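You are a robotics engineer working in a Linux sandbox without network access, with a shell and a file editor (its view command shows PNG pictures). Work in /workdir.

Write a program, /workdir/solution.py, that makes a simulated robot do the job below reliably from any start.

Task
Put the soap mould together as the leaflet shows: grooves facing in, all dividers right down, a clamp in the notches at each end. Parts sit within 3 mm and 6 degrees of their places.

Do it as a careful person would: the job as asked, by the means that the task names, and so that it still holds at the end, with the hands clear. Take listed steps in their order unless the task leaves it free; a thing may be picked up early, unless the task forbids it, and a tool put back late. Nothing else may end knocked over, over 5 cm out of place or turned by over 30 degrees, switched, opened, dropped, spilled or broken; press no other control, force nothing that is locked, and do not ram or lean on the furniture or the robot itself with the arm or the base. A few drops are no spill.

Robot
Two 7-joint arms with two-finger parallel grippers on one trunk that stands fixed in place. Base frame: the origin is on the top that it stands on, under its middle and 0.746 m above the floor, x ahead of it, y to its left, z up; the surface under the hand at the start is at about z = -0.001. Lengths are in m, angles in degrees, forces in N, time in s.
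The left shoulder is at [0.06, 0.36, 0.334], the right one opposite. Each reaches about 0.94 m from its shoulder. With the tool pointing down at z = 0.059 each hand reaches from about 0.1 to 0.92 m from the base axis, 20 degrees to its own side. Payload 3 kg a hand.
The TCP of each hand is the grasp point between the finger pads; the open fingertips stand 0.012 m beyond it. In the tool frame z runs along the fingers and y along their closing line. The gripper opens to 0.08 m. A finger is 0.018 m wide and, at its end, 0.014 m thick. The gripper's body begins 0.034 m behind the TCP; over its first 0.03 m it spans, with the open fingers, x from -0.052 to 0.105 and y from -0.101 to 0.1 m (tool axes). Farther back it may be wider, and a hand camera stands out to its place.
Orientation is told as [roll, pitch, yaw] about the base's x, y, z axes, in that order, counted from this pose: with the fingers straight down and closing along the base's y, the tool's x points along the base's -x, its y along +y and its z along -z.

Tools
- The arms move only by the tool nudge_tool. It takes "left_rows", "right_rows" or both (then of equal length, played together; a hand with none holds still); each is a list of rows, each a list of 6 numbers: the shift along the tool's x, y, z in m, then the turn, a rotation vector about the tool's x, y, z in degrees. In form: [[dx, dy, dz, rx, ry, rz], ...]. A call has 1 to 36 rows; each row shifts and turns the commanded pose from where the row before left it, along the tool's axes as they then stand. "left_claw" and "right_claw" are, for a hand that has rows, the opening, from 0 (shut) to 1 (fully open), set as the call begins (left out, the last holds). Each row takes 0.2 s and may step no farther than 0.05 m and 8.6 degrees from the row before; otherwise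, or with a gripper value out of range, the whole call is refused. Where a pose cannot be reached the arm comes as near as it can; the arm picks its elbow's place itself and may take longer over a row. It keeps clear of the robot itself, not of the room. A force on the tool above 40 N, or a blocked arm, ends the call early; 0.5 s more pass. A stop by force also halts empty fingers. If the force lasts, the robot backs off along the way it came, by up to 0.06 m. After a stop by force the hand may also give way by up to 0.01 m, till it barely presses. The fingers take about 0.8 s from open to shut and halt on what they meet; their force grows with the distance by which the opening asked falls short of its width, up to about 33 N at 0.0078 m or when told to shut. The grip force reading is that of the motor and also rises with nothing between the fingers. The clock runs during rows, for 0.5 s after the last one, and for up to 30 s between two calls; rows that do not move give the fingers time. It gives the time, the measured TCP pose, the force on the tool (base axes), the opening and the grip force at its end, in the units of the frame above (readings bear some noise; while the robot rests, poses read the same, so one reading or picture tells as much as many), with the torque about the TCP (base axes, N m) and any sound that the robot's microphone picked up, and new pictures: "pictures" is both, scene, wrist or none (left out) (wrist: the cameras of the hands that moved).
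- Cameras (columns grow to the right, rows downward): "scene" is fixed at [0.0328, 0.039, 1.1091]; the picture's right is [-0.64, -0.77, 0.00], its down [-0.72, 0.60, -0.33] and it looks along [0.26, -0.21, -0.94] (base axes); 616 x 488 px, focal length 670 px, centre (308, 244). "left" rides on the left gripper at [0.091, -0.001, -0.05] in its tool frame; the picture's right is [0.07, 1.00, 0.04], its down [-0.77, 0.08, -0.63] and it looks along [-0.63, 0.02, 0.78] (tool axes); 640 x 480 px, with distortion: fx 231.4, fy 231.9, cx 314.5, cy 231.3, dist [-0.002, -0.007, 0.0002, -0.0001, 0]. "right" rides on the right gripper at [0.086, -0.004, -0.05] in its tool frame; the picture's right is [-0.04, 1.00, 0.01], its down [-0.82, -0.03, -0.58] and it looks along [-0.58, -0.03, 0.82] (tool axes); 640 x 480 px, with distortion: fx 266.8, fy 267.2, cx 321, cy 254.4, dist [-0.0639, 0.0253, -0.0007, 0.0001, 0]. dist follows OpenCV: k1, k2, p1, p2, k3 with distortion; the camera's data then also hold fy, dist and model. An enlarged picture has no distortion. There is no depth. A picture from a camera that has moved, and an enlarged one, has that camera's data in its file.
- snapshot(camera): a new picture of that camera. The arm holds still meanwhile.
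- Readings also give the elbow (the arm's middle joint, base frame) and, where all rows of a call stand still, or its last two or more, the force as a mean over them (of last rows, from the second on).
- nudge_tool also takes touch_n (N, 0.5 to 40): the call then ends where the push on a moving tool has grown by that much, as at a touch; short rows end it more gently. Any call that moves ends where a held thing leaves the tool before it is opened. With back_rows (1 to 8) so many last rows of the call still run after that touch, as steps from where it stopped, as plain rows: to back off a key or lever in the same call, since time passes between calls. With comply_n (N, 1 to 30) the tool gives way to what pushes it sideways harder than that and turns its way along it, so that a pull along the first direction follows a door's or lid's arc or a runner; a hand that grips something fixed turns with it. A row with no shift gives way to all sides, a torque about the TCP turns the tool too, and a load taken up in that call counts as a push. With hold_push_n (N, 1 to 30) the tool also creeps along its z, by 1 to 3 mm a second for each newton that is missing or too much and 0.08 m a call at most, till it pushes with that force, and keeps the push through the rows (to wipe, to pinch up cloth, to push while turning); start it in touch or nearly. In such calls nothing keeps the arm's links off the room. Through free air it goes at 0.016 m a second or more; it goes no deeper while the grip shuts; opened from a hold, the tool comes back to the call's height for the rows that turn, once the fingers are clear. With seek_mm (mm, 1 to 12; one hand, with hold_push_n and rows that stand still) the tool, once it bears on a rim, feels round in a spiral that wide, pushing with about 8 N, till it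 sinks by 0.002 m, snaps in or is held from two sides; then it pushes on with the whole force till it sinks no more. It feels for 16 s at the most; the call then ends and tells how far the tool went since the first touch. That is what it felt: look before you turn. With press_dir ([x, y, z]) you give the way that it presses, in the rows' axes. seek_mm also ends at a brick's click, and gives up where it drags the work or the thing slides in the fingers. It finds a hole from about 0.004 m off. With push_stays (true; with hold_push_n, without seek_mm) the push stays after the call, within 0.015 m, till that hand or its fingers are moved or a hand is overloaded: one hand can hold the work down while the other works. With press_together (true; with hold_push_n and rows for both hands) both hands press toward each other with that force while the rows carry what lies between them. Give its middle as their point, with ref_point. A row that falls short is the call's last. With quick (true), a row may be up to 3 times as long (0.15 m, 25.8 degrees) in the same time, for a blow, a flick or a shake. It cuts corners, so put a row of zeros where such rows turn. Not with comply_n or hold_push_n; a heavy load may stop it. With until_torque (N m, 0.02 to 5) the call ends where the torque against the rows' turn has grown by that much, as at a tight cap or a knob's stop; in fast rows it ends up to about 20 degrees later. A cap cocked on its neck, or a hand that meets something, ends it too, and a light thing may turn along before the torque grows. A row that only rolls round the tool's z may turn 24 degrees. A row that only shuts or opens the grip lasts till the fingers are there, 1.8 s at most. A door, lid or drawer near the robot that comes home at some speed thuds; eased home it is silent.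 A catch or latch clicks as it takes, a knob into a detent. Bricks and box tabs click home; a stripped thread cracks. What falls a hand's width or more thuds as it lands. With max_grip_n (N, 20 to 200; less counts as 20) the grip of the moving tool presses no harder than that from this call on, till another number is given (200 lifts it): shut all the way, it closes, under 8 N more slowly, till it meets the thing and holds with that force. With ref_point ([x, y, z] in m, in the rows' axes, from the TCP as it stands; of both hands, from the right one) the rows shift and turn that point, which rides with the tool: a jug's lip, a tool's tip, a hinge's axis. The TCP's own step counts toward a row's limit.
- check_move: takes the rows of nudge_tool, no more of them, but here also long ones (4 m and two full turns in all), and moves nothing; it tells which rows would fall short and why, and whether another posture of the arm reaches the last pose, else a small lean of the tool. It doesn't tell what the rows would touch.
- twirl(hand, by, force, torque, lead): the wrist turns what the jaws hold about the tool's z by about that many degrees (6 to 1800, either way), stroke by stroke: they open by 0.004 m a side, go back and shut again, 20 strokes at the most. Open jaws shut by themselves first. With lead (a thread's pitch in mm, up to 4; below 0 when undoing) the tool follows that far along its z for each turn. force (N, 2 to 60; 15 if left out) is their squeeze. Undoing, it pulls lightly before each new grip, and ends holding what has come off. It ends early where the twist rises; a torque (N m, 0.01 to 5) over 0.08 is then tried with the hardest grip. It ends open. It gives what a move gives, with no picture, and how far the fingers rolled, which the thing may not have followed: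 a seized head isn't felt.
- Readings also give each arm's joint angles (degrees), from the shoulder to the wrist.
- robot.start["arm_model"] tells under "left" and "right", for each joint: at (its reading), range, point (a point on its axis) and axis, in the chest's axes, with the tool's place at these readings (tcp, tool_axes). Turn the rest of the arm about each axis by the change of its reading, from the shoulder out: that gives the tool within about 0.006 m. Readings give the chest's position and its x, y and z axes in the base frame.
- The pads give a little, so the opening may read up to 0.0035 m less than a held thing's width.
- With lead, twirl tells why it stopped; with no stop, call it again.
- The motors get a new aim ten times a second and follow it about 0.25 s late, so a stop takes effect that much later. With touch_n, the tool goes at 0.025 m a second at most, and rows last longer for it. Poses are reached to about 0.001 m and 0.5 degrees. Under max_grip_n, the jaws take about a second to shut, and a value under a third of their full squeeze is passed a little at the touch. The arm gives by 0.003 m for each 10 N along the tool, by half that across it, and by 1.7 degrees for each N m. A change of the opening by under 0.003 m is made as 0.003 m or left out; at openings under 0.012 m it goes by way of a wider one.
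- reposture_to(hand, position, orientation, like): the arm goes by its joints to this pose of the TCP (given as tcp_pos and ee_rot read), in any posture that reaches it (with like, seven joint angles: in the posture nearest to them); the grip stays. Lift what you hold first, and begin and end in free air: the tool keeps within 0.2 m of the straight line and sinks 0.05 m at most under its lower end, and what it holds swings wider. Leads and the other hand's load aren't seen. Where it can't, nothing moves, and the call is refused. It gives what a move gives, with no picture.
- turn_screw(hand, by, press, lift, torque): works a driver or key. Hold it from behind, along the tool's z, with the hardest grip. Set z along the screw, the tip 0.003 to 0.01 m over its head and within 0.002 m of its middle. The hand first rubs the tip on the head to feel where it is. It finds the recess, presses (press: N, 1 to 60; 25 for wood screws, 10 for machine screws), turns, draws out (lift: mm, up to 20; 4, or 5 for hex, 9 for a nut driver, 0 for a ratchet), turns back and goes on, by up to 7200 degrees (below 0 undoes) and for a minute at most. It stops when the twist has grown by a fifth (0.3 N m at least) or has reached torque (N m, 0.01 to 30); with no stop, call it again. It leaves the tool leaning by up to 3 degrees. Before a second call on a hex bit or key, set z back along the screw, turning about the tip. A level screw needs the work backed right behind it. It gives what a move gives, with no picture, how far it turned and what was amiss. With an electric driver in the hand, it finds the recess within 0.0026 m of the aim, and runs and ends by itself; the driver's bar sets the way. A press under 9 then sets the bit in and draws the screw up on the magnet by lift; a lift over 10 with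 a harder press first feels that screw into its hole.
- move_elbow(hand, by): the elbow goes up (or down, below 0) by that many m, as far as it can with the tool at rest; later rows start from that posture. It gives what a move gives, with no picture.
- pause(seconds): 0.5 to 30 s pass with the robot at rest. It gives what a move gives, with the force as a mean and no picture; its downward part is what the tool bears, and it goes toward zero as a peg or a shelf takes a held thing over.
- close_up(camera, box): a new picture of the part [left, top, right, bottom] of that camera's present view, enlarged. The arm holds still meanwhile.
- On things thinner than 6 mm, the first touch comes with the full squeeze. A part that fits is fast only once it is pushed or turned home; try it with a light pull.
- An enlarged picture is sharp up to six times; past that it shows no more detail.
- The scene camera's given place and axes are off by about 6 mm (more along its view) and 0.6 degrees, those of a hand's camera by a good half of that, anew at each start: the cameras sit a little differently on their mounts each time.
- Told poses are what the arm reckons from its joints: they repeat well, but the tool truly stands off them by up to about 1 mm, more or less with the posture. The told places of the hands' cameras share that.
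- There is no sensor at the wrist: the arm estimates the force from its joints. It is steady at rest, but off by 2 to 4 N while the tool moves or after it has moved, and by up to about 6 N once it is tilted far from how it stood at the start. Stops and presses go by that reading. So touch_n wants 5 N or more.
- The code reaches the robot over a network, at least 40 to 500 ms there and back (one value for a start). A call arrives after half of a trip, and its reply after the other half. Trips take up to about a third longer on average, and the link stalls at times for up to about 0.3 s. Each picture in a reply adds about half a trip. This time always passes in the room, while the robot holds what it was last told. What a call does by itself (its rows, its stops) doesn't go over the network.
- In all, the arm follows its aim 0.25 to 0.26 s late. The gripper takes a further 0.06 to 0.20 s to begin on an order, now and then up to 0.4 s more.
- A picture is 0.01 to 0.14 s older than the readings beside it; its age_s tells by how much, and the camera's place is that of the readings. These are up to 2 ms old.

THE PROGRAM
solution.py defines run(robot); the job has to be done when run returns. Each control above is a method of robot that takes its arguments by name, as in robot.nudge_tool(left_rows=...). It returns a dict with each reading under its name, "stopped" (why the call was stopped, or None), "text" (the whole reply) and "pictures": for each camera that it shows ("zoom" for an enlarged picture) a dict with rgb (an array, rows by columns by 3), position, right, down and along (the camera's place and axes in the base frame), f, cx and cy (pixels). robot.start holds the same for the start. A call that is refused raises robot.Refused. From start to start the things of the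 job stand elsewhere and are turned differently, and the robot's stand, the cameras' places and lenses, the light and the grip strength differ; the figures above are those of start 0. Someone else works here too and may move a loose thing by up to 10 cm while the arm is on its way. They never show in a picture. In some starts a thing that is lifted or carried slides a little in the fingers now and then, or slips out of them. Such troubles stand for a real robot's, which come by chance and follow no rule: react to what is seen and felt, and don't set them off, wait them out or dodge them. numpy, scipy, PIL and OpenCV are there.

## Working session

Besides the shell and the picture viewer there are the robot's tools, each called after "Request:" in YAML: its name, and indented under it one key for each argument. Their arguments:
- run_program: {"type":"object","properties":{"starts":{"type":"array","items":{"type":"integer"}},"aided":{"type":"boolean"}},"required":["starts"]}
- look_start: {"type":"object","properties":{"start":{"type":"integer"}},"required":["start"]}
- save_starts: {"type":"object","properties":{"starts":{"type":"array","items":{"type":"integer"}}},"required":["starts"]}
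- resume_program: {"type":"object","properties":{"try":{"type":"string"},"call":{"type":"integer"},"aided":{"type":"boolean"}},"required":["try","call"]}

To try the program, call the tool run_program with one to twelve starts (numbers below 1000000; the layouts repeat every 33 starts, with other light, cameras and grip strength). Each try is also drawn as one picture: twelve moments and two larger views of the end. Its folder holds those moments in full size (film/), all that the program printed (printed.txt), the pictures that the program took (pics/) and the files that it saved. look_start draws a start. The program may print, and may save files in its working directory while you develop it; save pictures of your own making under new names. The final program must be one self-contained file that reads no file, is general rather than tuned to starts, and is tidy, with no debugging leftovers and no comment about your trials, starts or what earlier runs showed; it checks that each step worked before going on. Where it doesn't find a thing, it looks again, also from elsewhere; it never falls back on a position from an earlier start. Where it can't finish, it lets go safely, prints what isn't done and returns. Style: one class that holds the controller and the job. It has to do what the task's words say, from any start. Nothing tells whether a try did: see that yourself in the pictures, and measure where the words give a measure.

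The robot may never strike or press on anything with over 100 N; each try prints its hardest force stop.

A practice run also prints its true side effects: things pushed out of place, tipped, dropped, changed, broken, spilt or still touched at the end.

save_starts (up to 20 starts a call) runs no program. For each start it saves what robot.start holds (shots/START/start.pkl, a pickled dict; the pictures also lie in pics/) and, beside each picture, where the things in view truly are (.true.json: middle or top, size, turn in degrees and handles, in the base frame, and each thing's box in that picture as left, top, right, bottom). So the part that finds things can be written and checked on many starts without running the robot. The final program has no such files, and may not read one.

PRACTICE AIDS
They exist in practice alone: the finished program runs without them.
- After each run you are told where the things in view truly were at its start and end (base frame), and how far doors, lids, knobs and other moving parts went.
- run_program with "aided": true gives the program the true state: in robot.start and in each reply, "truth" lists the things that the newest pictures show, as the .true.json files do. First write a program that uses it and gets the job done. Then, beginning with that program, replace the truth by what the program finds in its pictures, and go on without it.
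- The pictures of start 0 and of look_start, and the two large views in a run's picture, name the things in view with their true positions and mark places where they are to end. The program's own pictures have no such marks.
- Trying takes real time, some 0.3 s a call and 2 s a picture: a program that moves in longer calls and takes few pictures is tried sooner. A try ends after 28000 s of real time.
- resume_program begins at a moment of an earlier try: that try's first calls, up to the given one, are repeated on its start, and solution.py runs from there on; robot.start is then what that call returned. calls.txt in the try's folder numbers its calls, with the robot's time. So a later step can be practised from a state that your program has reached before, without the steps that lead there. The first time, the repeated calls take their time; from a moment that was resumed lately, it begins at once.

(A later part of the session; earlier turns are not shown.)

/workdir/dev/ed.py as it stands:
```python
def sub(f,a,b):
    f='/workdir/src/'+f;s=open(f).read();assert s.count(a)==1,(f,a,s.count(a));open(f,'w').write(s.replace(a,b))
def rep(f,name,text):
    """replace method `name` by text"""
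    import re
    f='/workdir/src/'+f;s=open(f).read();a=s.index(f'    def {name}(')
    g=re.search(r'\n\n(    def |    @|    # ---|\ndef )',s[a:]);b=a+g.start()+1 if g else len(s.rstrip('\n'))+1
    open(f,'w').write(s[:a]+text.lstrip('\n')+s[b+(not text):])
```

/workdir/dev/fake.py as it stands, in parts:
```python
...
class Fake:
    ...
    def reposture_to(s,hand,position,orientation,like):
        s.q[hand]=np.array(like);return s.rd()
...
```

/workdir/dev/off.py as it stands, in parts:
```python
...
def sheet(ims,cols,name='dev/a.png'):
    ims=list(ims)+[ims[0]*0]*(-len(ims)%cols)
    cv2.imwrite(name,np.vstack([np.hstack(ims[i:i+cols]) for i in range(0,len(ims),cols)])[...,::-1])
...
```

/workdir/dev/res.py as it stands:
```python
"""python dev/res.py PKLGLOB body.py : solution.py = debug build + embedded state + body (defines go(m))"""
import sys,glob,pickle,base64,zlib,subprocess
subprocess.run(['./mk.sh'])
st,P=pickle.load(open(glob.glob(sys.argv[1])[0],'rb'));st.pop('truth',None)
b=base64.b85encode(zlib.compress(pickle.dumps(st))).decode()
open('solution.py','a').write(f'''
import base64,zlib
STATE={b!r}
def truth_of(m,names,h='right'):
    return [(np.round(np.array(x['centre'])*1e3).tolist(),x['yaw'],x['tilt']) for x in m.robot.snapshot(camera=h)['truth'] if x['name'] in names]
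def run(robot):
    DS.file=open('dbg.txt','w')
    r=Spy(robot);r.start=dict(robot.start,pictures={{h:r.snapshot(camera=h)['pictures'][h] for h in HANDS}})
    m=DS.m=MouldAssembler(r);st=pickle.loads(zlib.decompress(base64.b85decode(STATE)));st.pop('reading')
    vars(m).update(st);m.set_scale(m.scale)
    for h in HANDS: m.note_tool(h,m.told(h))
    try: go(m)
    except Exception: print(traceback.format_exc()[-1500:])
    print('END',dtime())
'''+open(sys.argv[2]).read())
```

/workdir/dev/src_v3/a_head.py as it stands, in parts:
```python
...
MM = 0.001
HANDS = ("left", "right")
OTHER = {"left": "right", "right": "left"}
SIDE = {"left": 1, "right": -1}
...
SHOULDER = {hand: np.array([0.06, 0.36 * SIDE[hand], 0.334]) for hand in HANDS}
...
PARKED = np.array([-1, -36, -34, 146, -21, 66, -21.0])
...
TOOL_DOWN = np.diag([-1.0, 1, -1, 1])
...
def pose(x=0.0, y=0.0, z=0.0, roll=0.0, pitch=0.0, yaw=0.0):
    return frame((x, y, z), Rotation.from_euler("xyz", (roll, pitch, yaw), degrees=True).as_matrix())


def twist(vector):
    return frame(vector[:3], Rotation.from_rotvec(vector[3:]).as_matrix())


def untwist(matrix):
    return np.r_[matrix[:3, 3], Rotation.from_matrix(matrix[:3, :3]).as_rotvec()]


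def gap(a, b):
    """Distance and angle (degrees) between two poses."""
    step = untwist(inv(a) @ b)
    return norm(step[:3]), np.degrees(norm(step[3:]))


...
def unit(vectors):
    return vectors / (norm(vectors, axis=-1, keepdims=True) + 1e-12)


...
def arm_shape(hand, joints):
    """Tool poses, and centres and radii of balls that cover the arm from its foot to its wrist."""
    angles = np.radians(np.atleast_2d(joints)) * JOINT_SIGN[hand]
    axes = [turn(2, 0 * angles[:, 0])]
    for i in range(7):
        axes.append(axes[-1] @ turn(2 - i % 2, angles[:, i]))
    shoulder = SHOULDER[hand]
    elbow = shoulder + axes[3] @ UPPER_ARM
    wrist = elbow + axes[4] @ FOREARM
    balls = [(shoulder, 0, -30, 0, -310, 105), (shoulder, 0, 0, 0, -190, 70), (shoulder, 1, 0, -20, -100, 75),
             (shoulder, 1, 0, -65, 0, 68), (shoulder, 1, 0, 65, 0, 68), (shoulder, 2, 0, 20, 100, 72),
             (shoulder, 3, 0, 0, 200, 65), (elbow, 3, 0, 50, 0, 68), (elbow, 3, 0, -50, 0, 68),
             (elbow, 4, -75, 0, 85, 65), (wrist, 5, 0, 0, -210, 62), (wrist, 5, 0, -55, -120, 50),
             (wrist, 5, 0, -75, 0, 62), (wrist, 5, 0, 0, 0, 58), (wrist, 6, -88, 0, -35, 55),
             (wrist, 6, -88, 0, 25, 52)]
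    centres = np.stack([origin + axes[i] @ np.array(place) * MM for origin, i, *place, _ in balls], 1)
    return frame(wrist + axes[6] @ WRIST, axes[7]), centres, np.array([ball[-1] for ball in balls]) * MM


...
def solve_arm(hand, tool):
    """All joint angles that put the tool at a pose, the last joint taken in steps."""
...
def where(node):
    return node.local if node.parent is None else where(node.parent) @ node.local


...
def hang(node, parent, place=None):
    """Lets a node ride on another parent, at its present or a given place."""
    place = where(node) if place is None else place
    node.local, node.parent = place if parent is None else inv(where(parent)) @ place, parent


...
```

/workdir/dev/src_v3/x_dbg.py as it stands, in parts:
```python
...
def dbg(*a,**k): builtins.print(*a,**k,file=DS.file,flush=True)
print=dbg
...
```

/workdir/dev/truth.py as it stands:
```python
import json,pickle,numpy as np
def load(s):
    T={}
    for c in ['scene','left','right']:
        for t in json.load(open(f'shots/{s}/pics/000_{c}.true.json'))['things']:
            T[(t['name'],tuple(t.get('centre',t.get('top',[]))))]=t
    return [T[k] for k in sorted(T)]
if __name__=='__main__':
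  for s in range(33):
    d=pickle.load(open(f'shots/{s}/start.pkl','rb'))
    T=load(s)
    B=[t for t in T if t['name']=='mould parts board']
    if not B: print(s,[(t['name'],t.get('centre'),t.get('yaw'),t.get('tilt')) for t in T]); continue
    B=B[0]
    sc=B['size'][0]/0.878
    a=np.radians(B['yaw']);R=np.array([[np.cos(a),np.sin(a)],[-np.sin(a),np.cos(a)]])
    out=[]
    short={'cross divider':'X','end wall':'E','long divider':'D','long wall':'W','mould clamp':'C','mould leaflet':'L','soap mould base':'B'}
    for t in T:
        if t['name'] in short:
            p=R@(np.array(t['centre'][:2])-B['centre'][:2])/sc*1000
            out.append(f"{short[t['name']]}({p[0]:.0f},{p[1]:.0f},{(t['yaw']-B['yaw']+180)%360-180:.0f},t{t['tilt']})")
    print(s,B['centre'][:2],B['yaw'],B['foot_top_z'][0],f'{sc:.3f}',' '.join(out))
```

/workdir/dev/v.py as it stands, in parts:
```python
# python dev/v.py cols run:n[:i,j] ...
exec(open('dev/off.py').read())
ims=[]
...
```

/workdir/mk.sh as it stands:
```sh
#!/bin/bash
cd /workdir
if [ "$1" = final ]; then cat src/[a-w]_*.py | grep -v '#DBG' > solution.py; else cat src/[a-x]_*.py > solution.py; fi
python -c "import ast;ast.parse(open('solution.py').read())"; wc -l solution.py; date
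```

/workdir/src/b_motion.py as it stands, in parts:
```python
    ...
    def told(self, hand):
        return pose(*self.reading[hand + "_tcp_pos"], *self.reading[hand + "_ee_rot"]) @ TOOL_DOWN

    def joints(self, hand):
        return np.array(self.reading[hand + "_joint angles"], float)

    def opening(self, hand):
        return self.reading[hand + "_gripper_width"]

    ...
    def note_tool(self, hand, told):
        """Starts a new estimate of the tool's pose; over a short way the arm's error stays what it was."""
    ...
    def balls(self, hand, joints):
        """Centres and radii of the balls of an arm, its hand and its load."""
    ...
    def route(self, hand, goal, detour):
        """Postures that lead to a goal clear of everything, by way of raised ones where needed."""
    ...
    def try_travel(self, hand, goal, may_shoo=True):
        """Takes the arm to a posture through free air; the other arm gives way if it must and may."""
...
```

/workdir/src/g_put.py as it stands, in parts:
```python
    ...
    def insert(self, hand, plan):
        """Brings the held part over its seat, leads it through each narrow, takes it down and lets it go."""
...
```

View /workdir/dev/a.png

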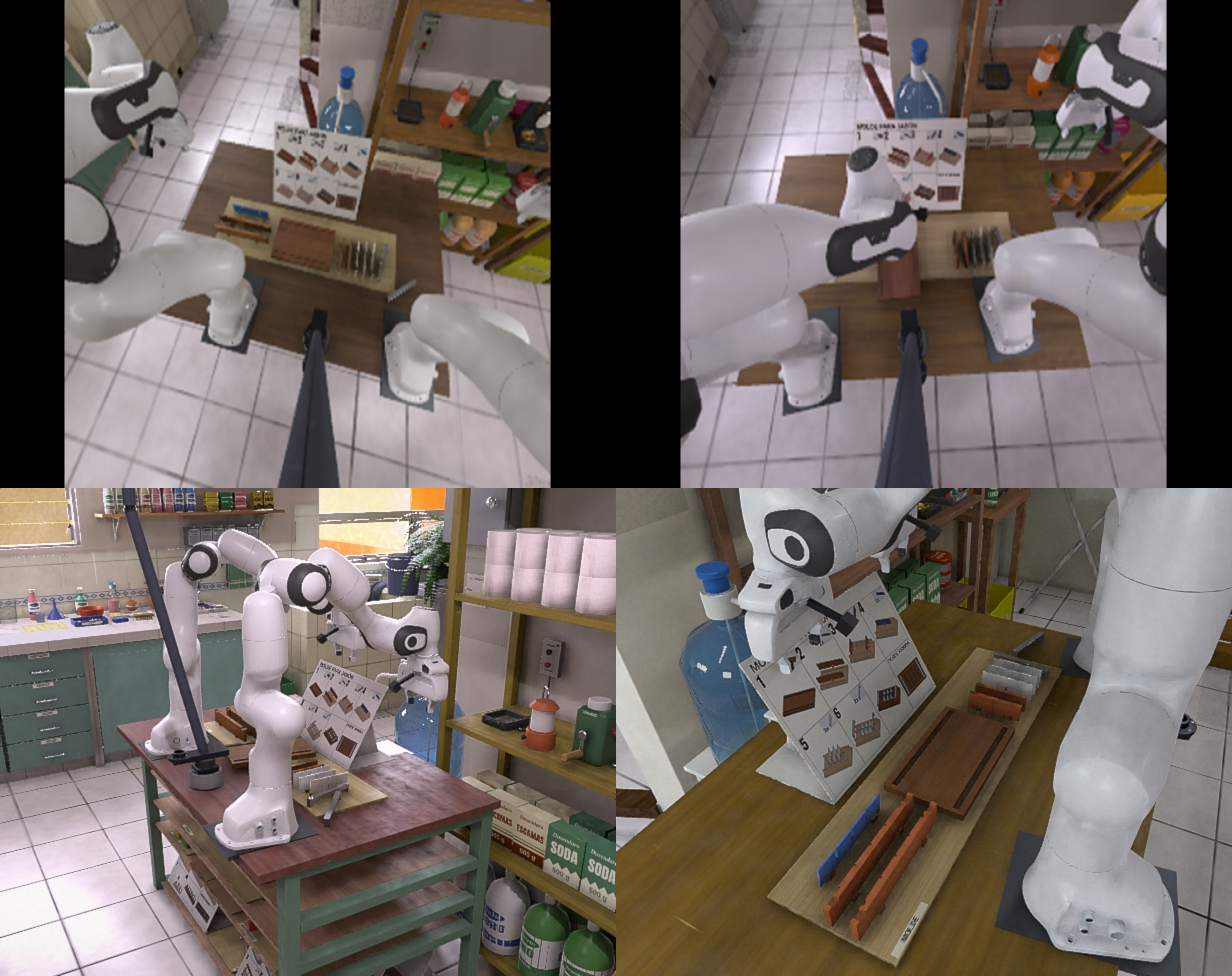

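```bash
cd /workdir && grep -m1 FETCH runs/026_start69/dbg.txt && cat > dev/body.py <<'EOF'
def go(m):
    rng=np.random.default_rng(1);LOG=[]
    orig=m.clearance
    def clearance(hand,joints,other=None):
        c=orig(hand,joints,other);C,R=m.balls(hand,joints)
        c[:,0]=np.minimum(c[:,0],(0.66-C[...,0]-R).min(1));return c
    m.clearance=clearance
    for h,N in (('right',130),('left',70)):
        m.try_travel(OTHER[h],PARKED)
        n=0
        while n<N:
            a=rng.uniform(-70,80)*-SIDE[h];r=rng.uniform(.17,.36)
            T=pose(*(SHOULDER[h][:2]+r*pose(yaw=a)[:2,0]),rng.uniform(.12,.22),*rng.normal(size=2)*15,rng.uniform(0,360))@TOOL_DOWN
            J=solve_arm(h,T);J=J[(J[:,5]<-8)&(J[:,3]<160)] if n>0.7*N else J[J[:,3]>158]
            if not len(J): continue
            g=J[rng.integers(len(J))]
            if (m.clearance(h,g)[0]<(0.03,0.015)).any(): continue
            way=m.route(h,g,0)
            if not way: continue
            n+=1
            for q in way:
                t=arm_shape(h,q)[0][0];s=m.joints(h)
                try:
                    m.reading=m.robot.r.reposture_to(hand=h,position=t[:3,3].tolist(),orientation=Rotation.from_matrix((t@TOOL_DOWN)[:3,:3]).as_euler('xyz',degrees=True).tolist(),like=q.tolist())
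                    LOG.append((h,s,q,m.joints(h),1))
                    if m.reading['stopped']: print(m.reading['stopped'])
                except m.robot.Refused as e:
                    LOG.append((h,s,q,s,0));break
        m.note_tool(h,m.told(h))
    pickle.dump(LOG,open('rep.pkl','wb'));print(len(LOG),sum(l[-1] for l in LOG))
EOF
python dev/res.py 'runs/026_start69/d001*' dev/body.py
```

```text
FETCH long wall left 1.0 clock 105.3 real 136 cpu 31 call 74
1646 solution.py
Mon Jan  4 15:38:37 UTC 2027
```

Request:
resume_program:
  try: "026_start69"
  call: 74

```text
start 69: the program ran to its end; ended at 1320 s after 421 calls; force stops 0; side effects: none; picture: runs/027_start69/film.png
truly, at the start (base frame, m): soap mould base middle [0.34, 0.16, 0.014], turned -98.0 degrees; long wall middle [0.412, 0.44, 0.028], turned 79.0 degrees; end wall middle [0.29, -0.025, 0.024], turned -11.0 degrees; mould clamp middle [0.271, -0.215, 0.017], turned 74.0 degrees; long wall middle [0.365, 0.45, 0.028], turned -101.0 degrees; end wall middle [0.282, -0.063, 0.024], turned 169.0 degrees; mould clamp middle [0.21, -0.242, 0.012], turned -116.0 degrees; long divider middle [0.465, 0.42, 0.029], turned -101.0 degrees; cross divider middle [0.275, -0.098, 0.029], turned -11.0 degrees; cross divider middle [0.268, -0.133, 0.029], turned -11.0 degrees; cross divider middle [0.262, -0.167, 0.029], turned -11.0 degrees; mould leaflet middle [0.581, 0.1, 0.126], turned -101.0 degrees; lantern button middle [0.744, -0.444, 0.159], slid to -0.0 (shut 0.0, open 0.005); rechargeable lantern middle [0.785, -0.483, 0.229], turned -133.0 degrees; mould parts board middle [0.354, 0.145, 0.004], turned -101.0 degrees
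truly, at the end (base frame, m): soap mould base middle [0.34, 0.16, 0.014], turned -98.0 degrees; long wall middle [0.412, 0.44, 0.028], turned 79.0 degrees; end wall middle [0.29, -0.025, 0.024], turned -11.0 degrees; mould clamp middle [0.271, -0.215, 0.017], turned 74.0 degrees; long wall middle [0.365, 0.45, 0.028], turned -101.0 degrees; end wall middle [0.282, -0.063, 0.024], turned 169.0 degrees; mould clamp middle [0.21, -0.242, 0.012], turned -116.0 degrees; long divider middle [0.465, 0.42, 0.029], turned -101.0 degrees; cross divider middle [0.275, -0.098, 0.029], turned -11.0 degrees; cross divider middle [0.268, -0.133, 0.029], turned -11.0 degrees; cross divider middle [0.262, -0.167, 0.029], turned -11.0 degrees; mould parts board middle [0.354, 0.145, 0.004], turned -101.0 degrees; mould leaflet middle [0.581, 0.1, 0.126], turned -101.0 degrees; emergency lamp crank middle [0.722, -0.703, 0.181], turned to 0.0 degrees (shut 0.0, open 360.0)
truly, parts that move: lantern button slides from 0 (shut) to 5 (open) mm: -0 at the start, -0 to -0 on the way, -0 at the end; emergency lamp crank turns from 0 (shut) to 360 (open) degrees: 0 at the start, 0 to 0 on the way, 0 at the end; carboy pump slides from 0 (shut) to 30 (open) mm: -0 at the start, -0 to -0 on the way, -0 at the end
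```

```bash
cd /workdir && export OPENBLAS_NUM_THREADS=1 && cat runs/027*/dbg.txt | tail -5 | cut -c1-200; cat > /tmp/t5.py <<'EOF'
exec(open('dev/off.py').read())
L=pickle.load(open(glob.glob('runs/027*/rep.pkl')[0],'rb'))
def panel(fx,fy,xr,yr,name,sel=lambda q:True):
    im=np.full((400,560,3),255,np.uint8)
    for h,s,q,e,ok in L:
        if not sel(q): continue
        x,y=fx(h,q),fy(h,q);p=(int((x-xr[0])/(xr[1]-xr[0])*560),int(400-(y-yr[0])/(yr[1]-yr[0])*400))
        c=((0,160,0) if abs(e-q).max()<8 else (0,0,255)) if ok else (255,0,0)
        cv2.circle(im,p,4,c,-1 if h=='right' else 1)
    for y in np.arange(yr[0],yr[1],yr[2]): cv2.putText(im,str(y),(0,int(400-(y-yr[0])/(yr[1]-yr[0])*400)),0,.4,(0,0,0))
    for x in np.arange(xr[0],xr[1],xr[2]): cv2.putText(im,'|'+str(x),(int((x-xr[0])/(xr[1]-xr[0])*560),395),0,.4,(0,0,0))
    cv2.putText(im,name,(200,15),0,.5,(0,0,0));cv2.rectangle(im,(0,0),(559,399),(0,0,0));return im
sheet([panel(lambda h,q:q[2],lambda h,q:q[3],(-130,130,30),(150,176,5),'q4 v q3',lambda q:q[5]>-8),
 panel(lambda h,q:q[4],lambda h,q:q[3],(-150,150,30),(150,176,5),'q4 v q5',lambda q:q[5]>-8),
 panel(lambda h,q:q[5],lambda h,q:q[3],(-40,140,20),(130,176,5),'q4 v q6'),
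 panel(lambda h,q:q[4],lambda h,q:q[5],(-150,150,30),(-35,10,5),'q6 v q5')],2)
EOF
python /tmp/t5.py
```

```text
416 398
END real 658 cpu 22 call 5
```

View /workdir/dev/a.png

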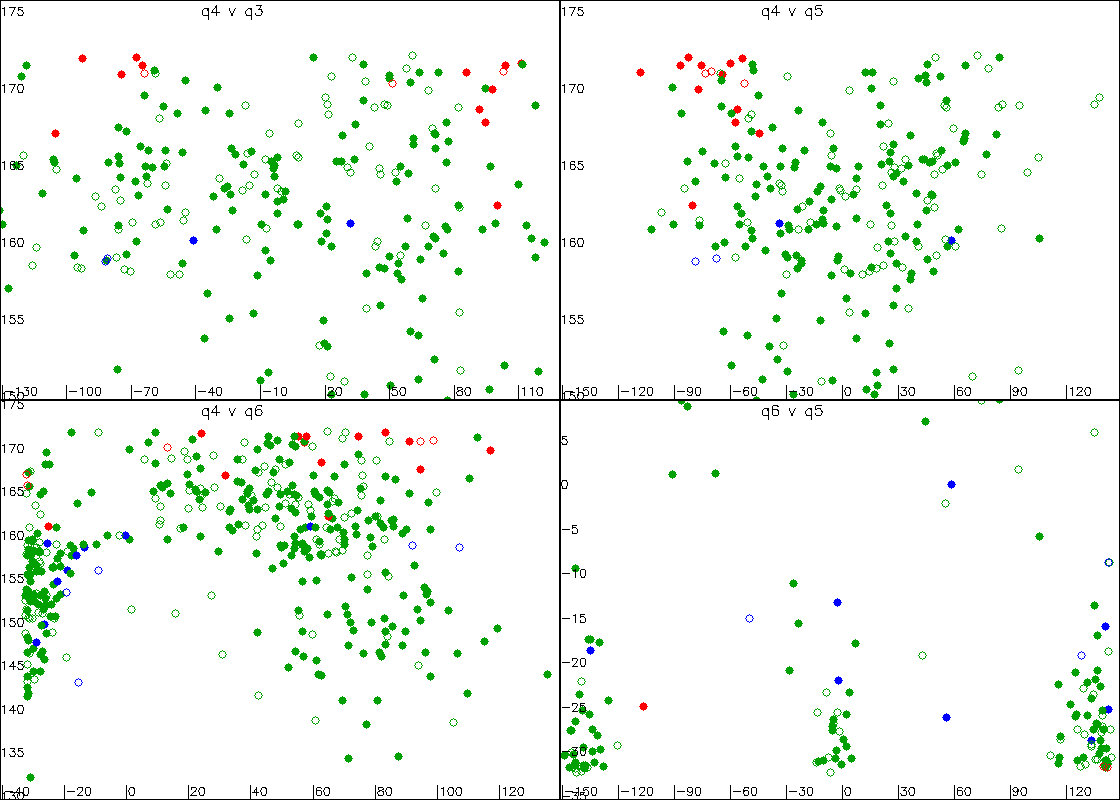

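```bash
cd /workdir && export OPENBLAS_NUM_THREADS=1 && sed -n 572,580p runs/026_start76/calls.txt; cat > /tmp/t6.py <<'EOF'
exec(open('dev/off.py').read())
import re
L=[(h,q,ok) for h,s,q,e,ok in pickle.load(open(glob.glob('runs/027*/rep.pkl')[0],'rb')) if not ok or abs(e-q).max()<3]
for f in sorted(glob.glob('runs/02[3-6]_*/dbg.txt')):
    T=open(f).read().split('\n')
    for a,l in zip(T,T[1:]):
        if 'REFUSED repo' in a:
            q=np.array(eval(re.findall(r'\[[^\]]*\]',l)[1]))
            if q[3]>160: L.append((l.split()[0],q,0))
for h in HANDS:
  for ok in (0,1):
    T,C,R=arm_shape('left',[q for hh,q,o in L if o==ok and hh==h])
    d=(norm(C[:,10:16,None]-C[:,None,1:6],axis=-1)-R[10:16,None]-R[1:6]).min((1,2))
    print(h,ok,np.sort(d*1e3).round().astype(int)[:40].tolist())
EOF
python /tmp/t6.py; cat > dev/body.py <<'EOF'
def go(m):
    rng=np.random.default_rng(1);LOG=[];h='right'
    part=m.at_work[0];hang(part,m.tool[h],pose(z=.1)@where(part));part.width=m.opening(h);m.held[h]=part
    orig=m.clearance
    def clearance(hand,joints,other=None):
        c=orig(hand,joints,other);C,R=m.balls(hand,joints)
        c[:,0]=np.minimum(c[:,0],(0.7-C[...,0]-R).min(1));return c
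    m.clearance=clearance
    def rp(q):
        t=arm_shape(h,q)[0][0];s=m.joints(h)
        try:
            m.reading=m.robot.r.reposture_to(hand=h,position=t[:3,3].tolist(),orientation=Rotation.from_matrix((t@TOOL_DOWN)[:3,:3]).as_euler('xyz',degrees=True).tolist(),like=q.tolist())
            LOG.append((h,s,q,m.joints(h),1))
            if m.reading['stopped']: print(len(LOG),m.reading['stopped'])
            return True
        except m.robot.Refused as e:
            LOG.append((h,s,q,s,0));return False
    print(m.joints(h))
    q0=m.joints(h);g=np.array([42,-10,-20,143,-60,23,-77.])
    for s in (1,.1,.2,.4,.7,1): print(s,rp(q0+s*(g-q0)),m.joints(h))
    n=0
    while n<90 and m.opening(h)>0.005:
        T=pose(rng.uniform(.22,.42),rng.uniform(-.38,.15),rng.uniform(.15,.25),*rng.normal(size=2)*15,rng.uniform(0,360))@TOOL_DOWN
        J=solve_arm(h,T);J=J[(J[:,5]<-8)==(n%3==0)];J=J[J[:,3]<160]
        if not len(J): continue
        g=J[rng.integers(len(J))]
        if (m.clearance(h,g)[0]<(0.03,0.05)).any(): continue
        way=m.route(h,g,0)
        if not way: continue
        n+=1
        all(rp(q) for q in way)
    pickle.dump(LOG,open('rep.pkl','wb'));print(len(LOG),sum(l[-1] for l in LOG))
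EOF
python dev/res.py 'runs/026_start76/d074*' dev/body.py
```

```text
572 797.1 s close_up
573 799.1 s nudge_tool
574 801.1 s nudge_tool
575 802.4 s nudge_tool
576 804.3 s nudge_tool
577 806.2 s nudge_tool
578 812.0 s nudge_tool
579 815.5 s nudge_tool
580 819.7 s nudge_tool
left 0 [-29, -29, -13, -13, -8, -6, -4, -1, 2, 2, 5, 7, 8, 9, 9, 11, 16]
left 1 [6, 36, 39, 40, 40, 42, 44, 50, 51, 53, 55, 55, 57, 57, 58, 58, 64, 64, 65, 66, 66, 67, 67, 68, 68, 69, 69, 70, 70, 70, 71, 71, 77, 77, 77, 77, 78, 78, 79, 79]
right 0 [-24, -20, -20, -20, -20, -19, -19, -15, -13, -11, -11, -11, -10, -10, -7, -6, -6, 0, 0, 4, 7, 7, 8, 8, 12, 17, 19, 20, 22, 22, 22, 27, 96]
right 1 [13, 19, 20, 22, 23, 26, 27, 28, 34, 35, 37, 37, 39, 41, 42, 45, 46, 47, 47, 49, 49, 49, 50, 51, 55, 56, 56, 58, 58, 60, 60, 61, 61, 62, 64, 65, 65, 65, 66, 66]
1646 solution.py
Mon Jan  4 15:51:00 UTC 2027
```

Request:
resume_program:
  try: "026_start76"
  call: 577

```text
start 76: the program ran to its end; ended at 1066 s after 112 calls; force stops 0; side effects: none; picture: runs/028_start76/film.png
truly, at the start (base frame, m): soap mould base middle [0.313, 0.119, 0.01], turned -90.0 degrees; long wall middle [0.333, 0.409, 0.024], turned 90.0 degrees; end wall middle [0.303, -0.054, 0.021], turned 0.0 degrees; mould clamp middle [0.317, -0.239, 0.014], turned 81.0 degrees; long wall middle [0.286, 0.409, 0.024], turned -90.0 degrees; end wall middle [0.303, -0.091, 0.021], turned 180.0 degrees; mould clamp middle [0.232, -0.326, 0.004], turned -143.0 degrees; long divider middle [0.386, 0.4, 0.025], turned -90.0 degrees; cross divider middle [0.303, -0.126, 0.025], turned 0.0 degrees; cross divider middle [0.303, -0.16, 0.025], turned 0.0 degrees; cross divider middle [0.303, -0.193,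 0.025], turned 0.0 degrees; mould leaflet middle [0.57, 0.106, 0.123], turned -90.0 degrees; mould parts board middle [0.332, 0.119, 0.001], turned -90.0 degrees; lantern button middle [0.901, -0.497, 0.152], slid to -0.0 (shut 0.0, open 0.005)
truly, at the end (base frame, m): soap mould base middle [0.313, 0.119, 0.01], turned -90.0 degrees; long wall middle [0.376, 0.12, 0.036], turned 90.0 degrees; end wall middle [0.313, 0.028, 0.039], turned 0.0 degrees; mould clamp middle [0.313, 0.01, 0.051], turned -90.0 degrees; long wall middle [0.25, 0.12, 0.036], turned -90.0 degrees; end wall middle [0.314, 0.211, 0.039], turned 180.0 degrees; mould clamp middle [0.438, 0.06, 0.025], turned -50.0 degrees; long divider middle [0.314, 0.12, 0.044], turned -90.0 degrees; cross divider middle [0.313, 0.119, 0.044], turned 180.0 degrees; cross divider middle [0.314, 0.163, 0.044], turned 0.0 degrees; cross divider middle [0.313, 0.075, 0.044], turned 180.0 degrees; mould leaflet middle [0.571, 0.106, 0.123], turned -90.0 degrees; mould parts board middle [0.332, 0.119, 0.001], turned -90.0 degrees
truly, parts that move: lantern button slides from 0 (shut) to 5 (open) mm: -0 at the start, -0 to -0 on the way, -0 at the end; carboy pump slides from 0 (shut) to 30 (open) mm: -0 at the start, -0 to -0 on the way, -0 at the end
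```

```bash
cd /workdir && export OPENBLAS_NUM_THREADS=1 && cat runs/028*/dbg.txt | tail -14 | cut -c1-200; python - <<'EOF'
import sys; sys.path.insert(0,'/workdir/dev')
from ed import *
sub('a_head.py','origin + axes[i] @ np.array(place) * MM for origin, i, *place, _ in balls','origin + axes[i] @ (x, y * SIDE[hand], z) * MM for origin, i, x, y, z, _ in balls')
EOF
cat > /tmp/t7.py <<'EOF'
exec(open('dev/off.py').read())
ims=[]
for n in (6,0):
    S=pickle.load(open(f'shots/{n}/start.pkl','rb'));s=S['pictures']['scene'];im=np.ascontiguousarray(s['rgb']).copy()
    for h in HANDS:
        T,C,R=arm_shape(h,S[h+'_joint angles']);P=C[0]-s['position']
        d=P@s['along'];u=P@s['right']/d*s['f']+s['cx'];v=P@s['down']/d*s['f']+s['cy']
        for i in range(16): cv2.circle(im,(int(u[i]),int(v[i])),int(R[i]/d[i]*s['f']),(255,0,0) if i in(11,12) else (0,255,0),1)
    ims.append(cv2.resize(im,(700,550)))
sheet(ims,2)
L=pickle.load(open(glob.glob('runs/028*/rep.pkl')[0],'rb'))
for h,s,q,e,ok in L:
    if not ok: print(s.round(),q.round())
print([ (int(s[5]),int(q[5])) for h,s,q,e,ok in L if ok and min(s[5],q[5])<-8])
EOF
python /tmp/t7.py | head -40
```

```text
[  27.1    4.5  -43.3  156.8 -160.4  -29.3   18.6]
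1 False [  27.1    4.5  -43.3  156.8 -160.4  -29.3   18.6]
0.1 True [  27.     3.   -39.3  155.3 -150.5  -24.1    9. ]
0.2 True [  27.1    1.5  -35.9  154.2 -139.7  -18.7   -1.3]
0.4 True [  31.5   -1.2  -32.4  151.2 -120.1   -8.5  -19.8]
0.7 True [ 33.5  -5.6 -23.1 147.3 -89.4   6.8 -48.9]
1 True [ 40.2  -9.9 -18.3 143.1 -60.3  22.7 -76.6]
110 stopped (right hand): the held thing left the tool; the commanded pose is now the measured one
110 88
END real 1039 cpu 9 call 2
[  27.    4.  -43.  157. -160.  -29.   19.] [ 42. -10. -20. 143. -60.  23. -77.]
[ 40. -10. -18. 143. -60.  23. -77.] [ -11.  -13.   49.  147. -127.  -31.    1.]
[ -82.   18.  126.  158.    8.   16. -156.] [   0.   -6.   56.  155.  142.  -21. -203.]
[-40. -15. 112. 139.  -3.  26.  33.] [ 25. -22.  18. 146.  62.  -1.  74.]
[ 98.  -5. -44. 133. -86.  11. -79.] [  53.   25.   -1.  121. -114.  -27.  -61.]
[-23.   6.  74. 137. -36.  30. -68.] [ -17.   31.   59.  137. -127.  -17.   43.]
[ 60. -29. -12. 139. -76.   2. -29.] [ -26.  -11.   70.  146. -111.  -28. -119.]
[ 17. -23.  -3. 155.  81.  19. -66.] [  65.  -20.  -53.  160.  145.  -31. -175.]
[ 29.   3.  23. 136.  61.  22.  14.] [-25.  15.  84. 143. 138. -19.  37.]
[-31.  57.  96. 133.  15.  13. -26.] [-40.  48. 105. 142. 117. -31.  40.]
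[-31.  57.  96. 133.  15.  13. -26.] [-53. -32.  93. 137.  39.  54. -97.]
[ -71.   11.   74.  152.  -88.   26. -141.] [ -45.  -12.   41.  160. -144.  -26. -141.]
[ 119.   -1.  -62.  144.   64.   16. -104.] [141. -25. -72. 158. 122. -28. -11.]
[107.  -6. -63. 126. -78.   2. -73.] [  73.   19.  -38.  120. -132.  -30.   19.]
[ -34.   38.   88.  123.  -41.   76. -113.] [ -25.  -27.   79.  148.   11.   66. -201.]
[-62.  13.  96. 134. -89.  24. -78.] [ -92.  -15.  105.  144. -136.  -30.  -43.]
[ -43.   70.   96.  140.  -56.   71. -156.] [-22. -20.  86. 152.  52.  27. -13.]
[ -61.   15.   94.  142. -100.   22. -100.] [ -79.  -39.   92.  144. -145.  -28.  -45.]
[-21.   9.  88. 133.  78.  -8. -56.] [  -5.   39.   74.  116.  133.  -31. -121.]
[ -28.  -32.   44.  154. -134.  -29.  -78.] [  2.  -6.  33. 137. -73.  11. -39.]
[ 156.  -30.  -99.  144. -133.   18.  -53.] [  36.  -33.    1.  165. -113.  -23.  -66.]
[-83.  31. 112. 133. -88.  42. -40.] [ -61.  -30.   98.  132. -145.  -26.   -1.]
[(-29, -24), (-24, -18), (-18, -8), (-8, 7), (4, -29), (-29, -6)]
```

View /workdir/dev/a.png

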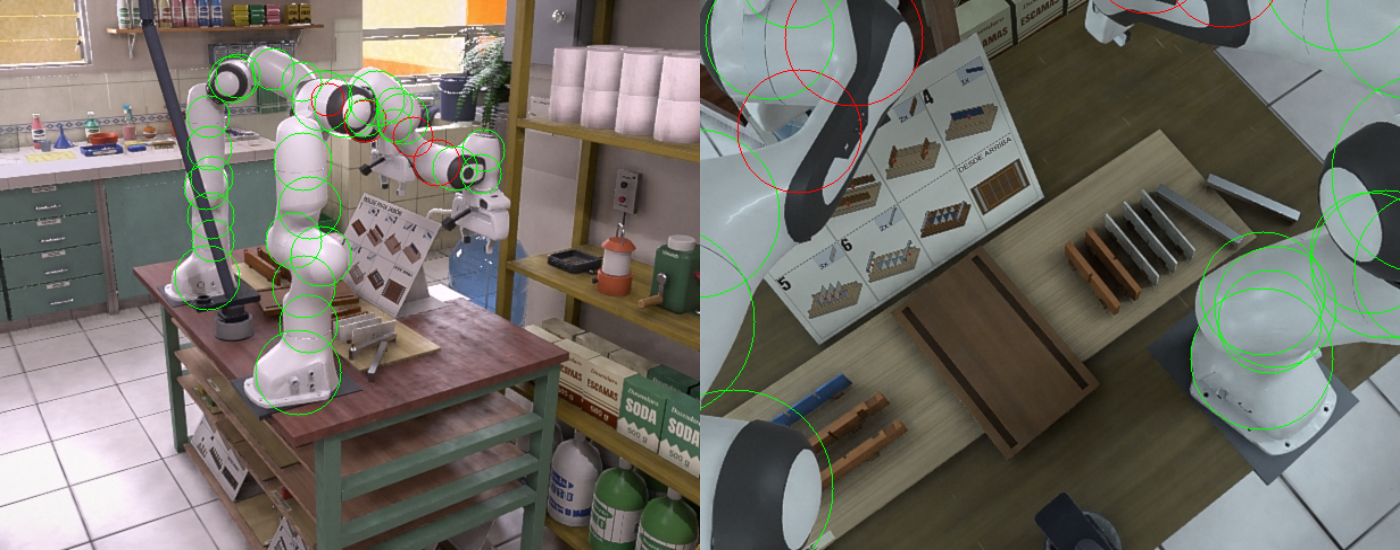

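```bash
cd /workdir && export OPENBLAS_NUM_THREADS=1 && cat > /tmp/t8.py <<'EOF'
exec(open('dev/off.py').read())
L=pickle.load(open(glob.glob('runs/028*/rep.pkl')[0],'rb'))
out={0:[],1:[]}
for h,s,q,e,ok in L:
    T=arm_shape(h,np.linspace(s,e if ok else q,21))[0]
    up=T[:,2,:3];ang=lambda a,b:np.degrees(np.arccos(np.clip((a*b).sum(-1),-1,1)))
    w=untwist(inv(T[0])@T[-1]);S=np.array([T[0]@twist(w*t) for t in np.linspace(0,1,21)])
    out[ok].append((max(gap(a,b)[1] for a,b in zip(S,T)),ang(up,up[0]).max()-ang(up[-1],up[0]),ang(up,unit(np.linspace(up[0],up[-1],21))).max(),abs(e-q).max()*ok))
for ok in (0,1):
    A=np.array(out[ok])
    for c in range(4): print(ok,c,(np.sort(A[:,c])[::1-2*ok][:22]).round().astype(int).tolist())
L=pickle.load(open(glob.glob('runs/027*/rep.pkl')[0],'rb'))
for h,s,q,e,ok in L:
    if ok and abs(e-q).max()>8: print(h,q.round(),e.round())
EOF
python /tmp/t8.py
```

```text
0 0 [6, 6, 6, 6, 8, 8, 8, 8, 9, 10, 10, 11, 13, 13, 14, 17, 18, 19, 19, 20, 20, 173]
0 1 [0, 0, 0, 0, 0, 0, 0, 0, 0, 0, 0, 0, 0, 0, 0, 0, 0, 1, 1, 2, 10, 15]
0 2 [6, 6, 6, 8, 9, 9, 10, 11, 12, 14, 17, 18, 19, 19, 20, 20, 22, 25, 28, 28, 33, 46]
0 3 [0, 0, 0, 0, 0, 0, 0, 0, 0, 0, 0, 0, 0, 0, 0, 0, 0, 0, 0, 0, 0, 0]
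1 0 [179, 178, 34, 31, 27, 23, 22, 21, 16, 16, 15, 15, 15, 14, 14, 13, 13, 13, 12, 12, 12, 12]
1 1 [14, 12, 6, 6, 2, 2, 2, 1, 1, 1, 0, 0, 0, 0, 0, 0, 0, 0, 0, 0, 0, 0]
1 2 [61, 44, 44, 37, 37, 36, 29, 26, 25, 23, 21, 16, 16, 15, 15, 14, 13, 12, 12, 12, 12, 11]
1 3 [33, 14, 14, 9, 8, 7, 6, 6, 5, 5, 4, 4, 4, 4, 4, 4, 4, 3, 3, 3, 3, 3]
right [-103.  -14.   92.  160.  144.  -25. -173.] [-102.  -10.   93.  161.  136.  -27. -163.]
right [-60.   2.  33. 161. -33.  60.   5.] [-48.   1.  21. 162. -32.  60.   5.]
right [ 55.   0. -40. 160.  60.   0. -52.] [ 43.   0. -28. 161.  58.   0. -50.]
right [-67.   1.  52. 150.  57. -26. -42.] [-57.   1.  42. 150.  56. -26. -40.]
right [  2.  -9.  -6. 159.  -1. -13. -37.] [  9.  -9. -10. 159.  12. -13. -48.]
right [ -16.    3.   25.  156. -134.  -18.  -14.] [  -8.    3.   17.  157. -133.  -18.  -14.]
right [-39.   3.   3. 155.  -1. -22.  28.] [-19.   3. -18. 155.  -5. -21.  32.]
right [ 17.  -1.   8. 148. 135. -28. -13.] [ -0.  -1.  25. 148. 136. -28. -14.]
right [ 68. -20. -68. 158. 142. -15. -95.] [ 69. -22. -67. 160. 135. -16. -87.]
left [  81.  -96.  -80.  159.  -66.   93. -131.] [  78.  -83.  -78.  160.  -60.   82. -136.]
left [ 82. -95. -81. 159. -78. 108. -35.] [ 80. -84. -80. 160. -73.  98. -37.]
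left [  82.   20.  -74.  154.  129.  -19. -201.] [  81.   17.  -72.  156.  120.  -21. -190.]
left [ 15. -12.  26. 143. -48. -15.  57.] [ 19. -12.  23. 145. -40. -14.  49.]
left [  63.    8.  -87.  156.  144.   -8. -199.] [  68.    8.  -89.  159.  133.   -8. -185.]
```

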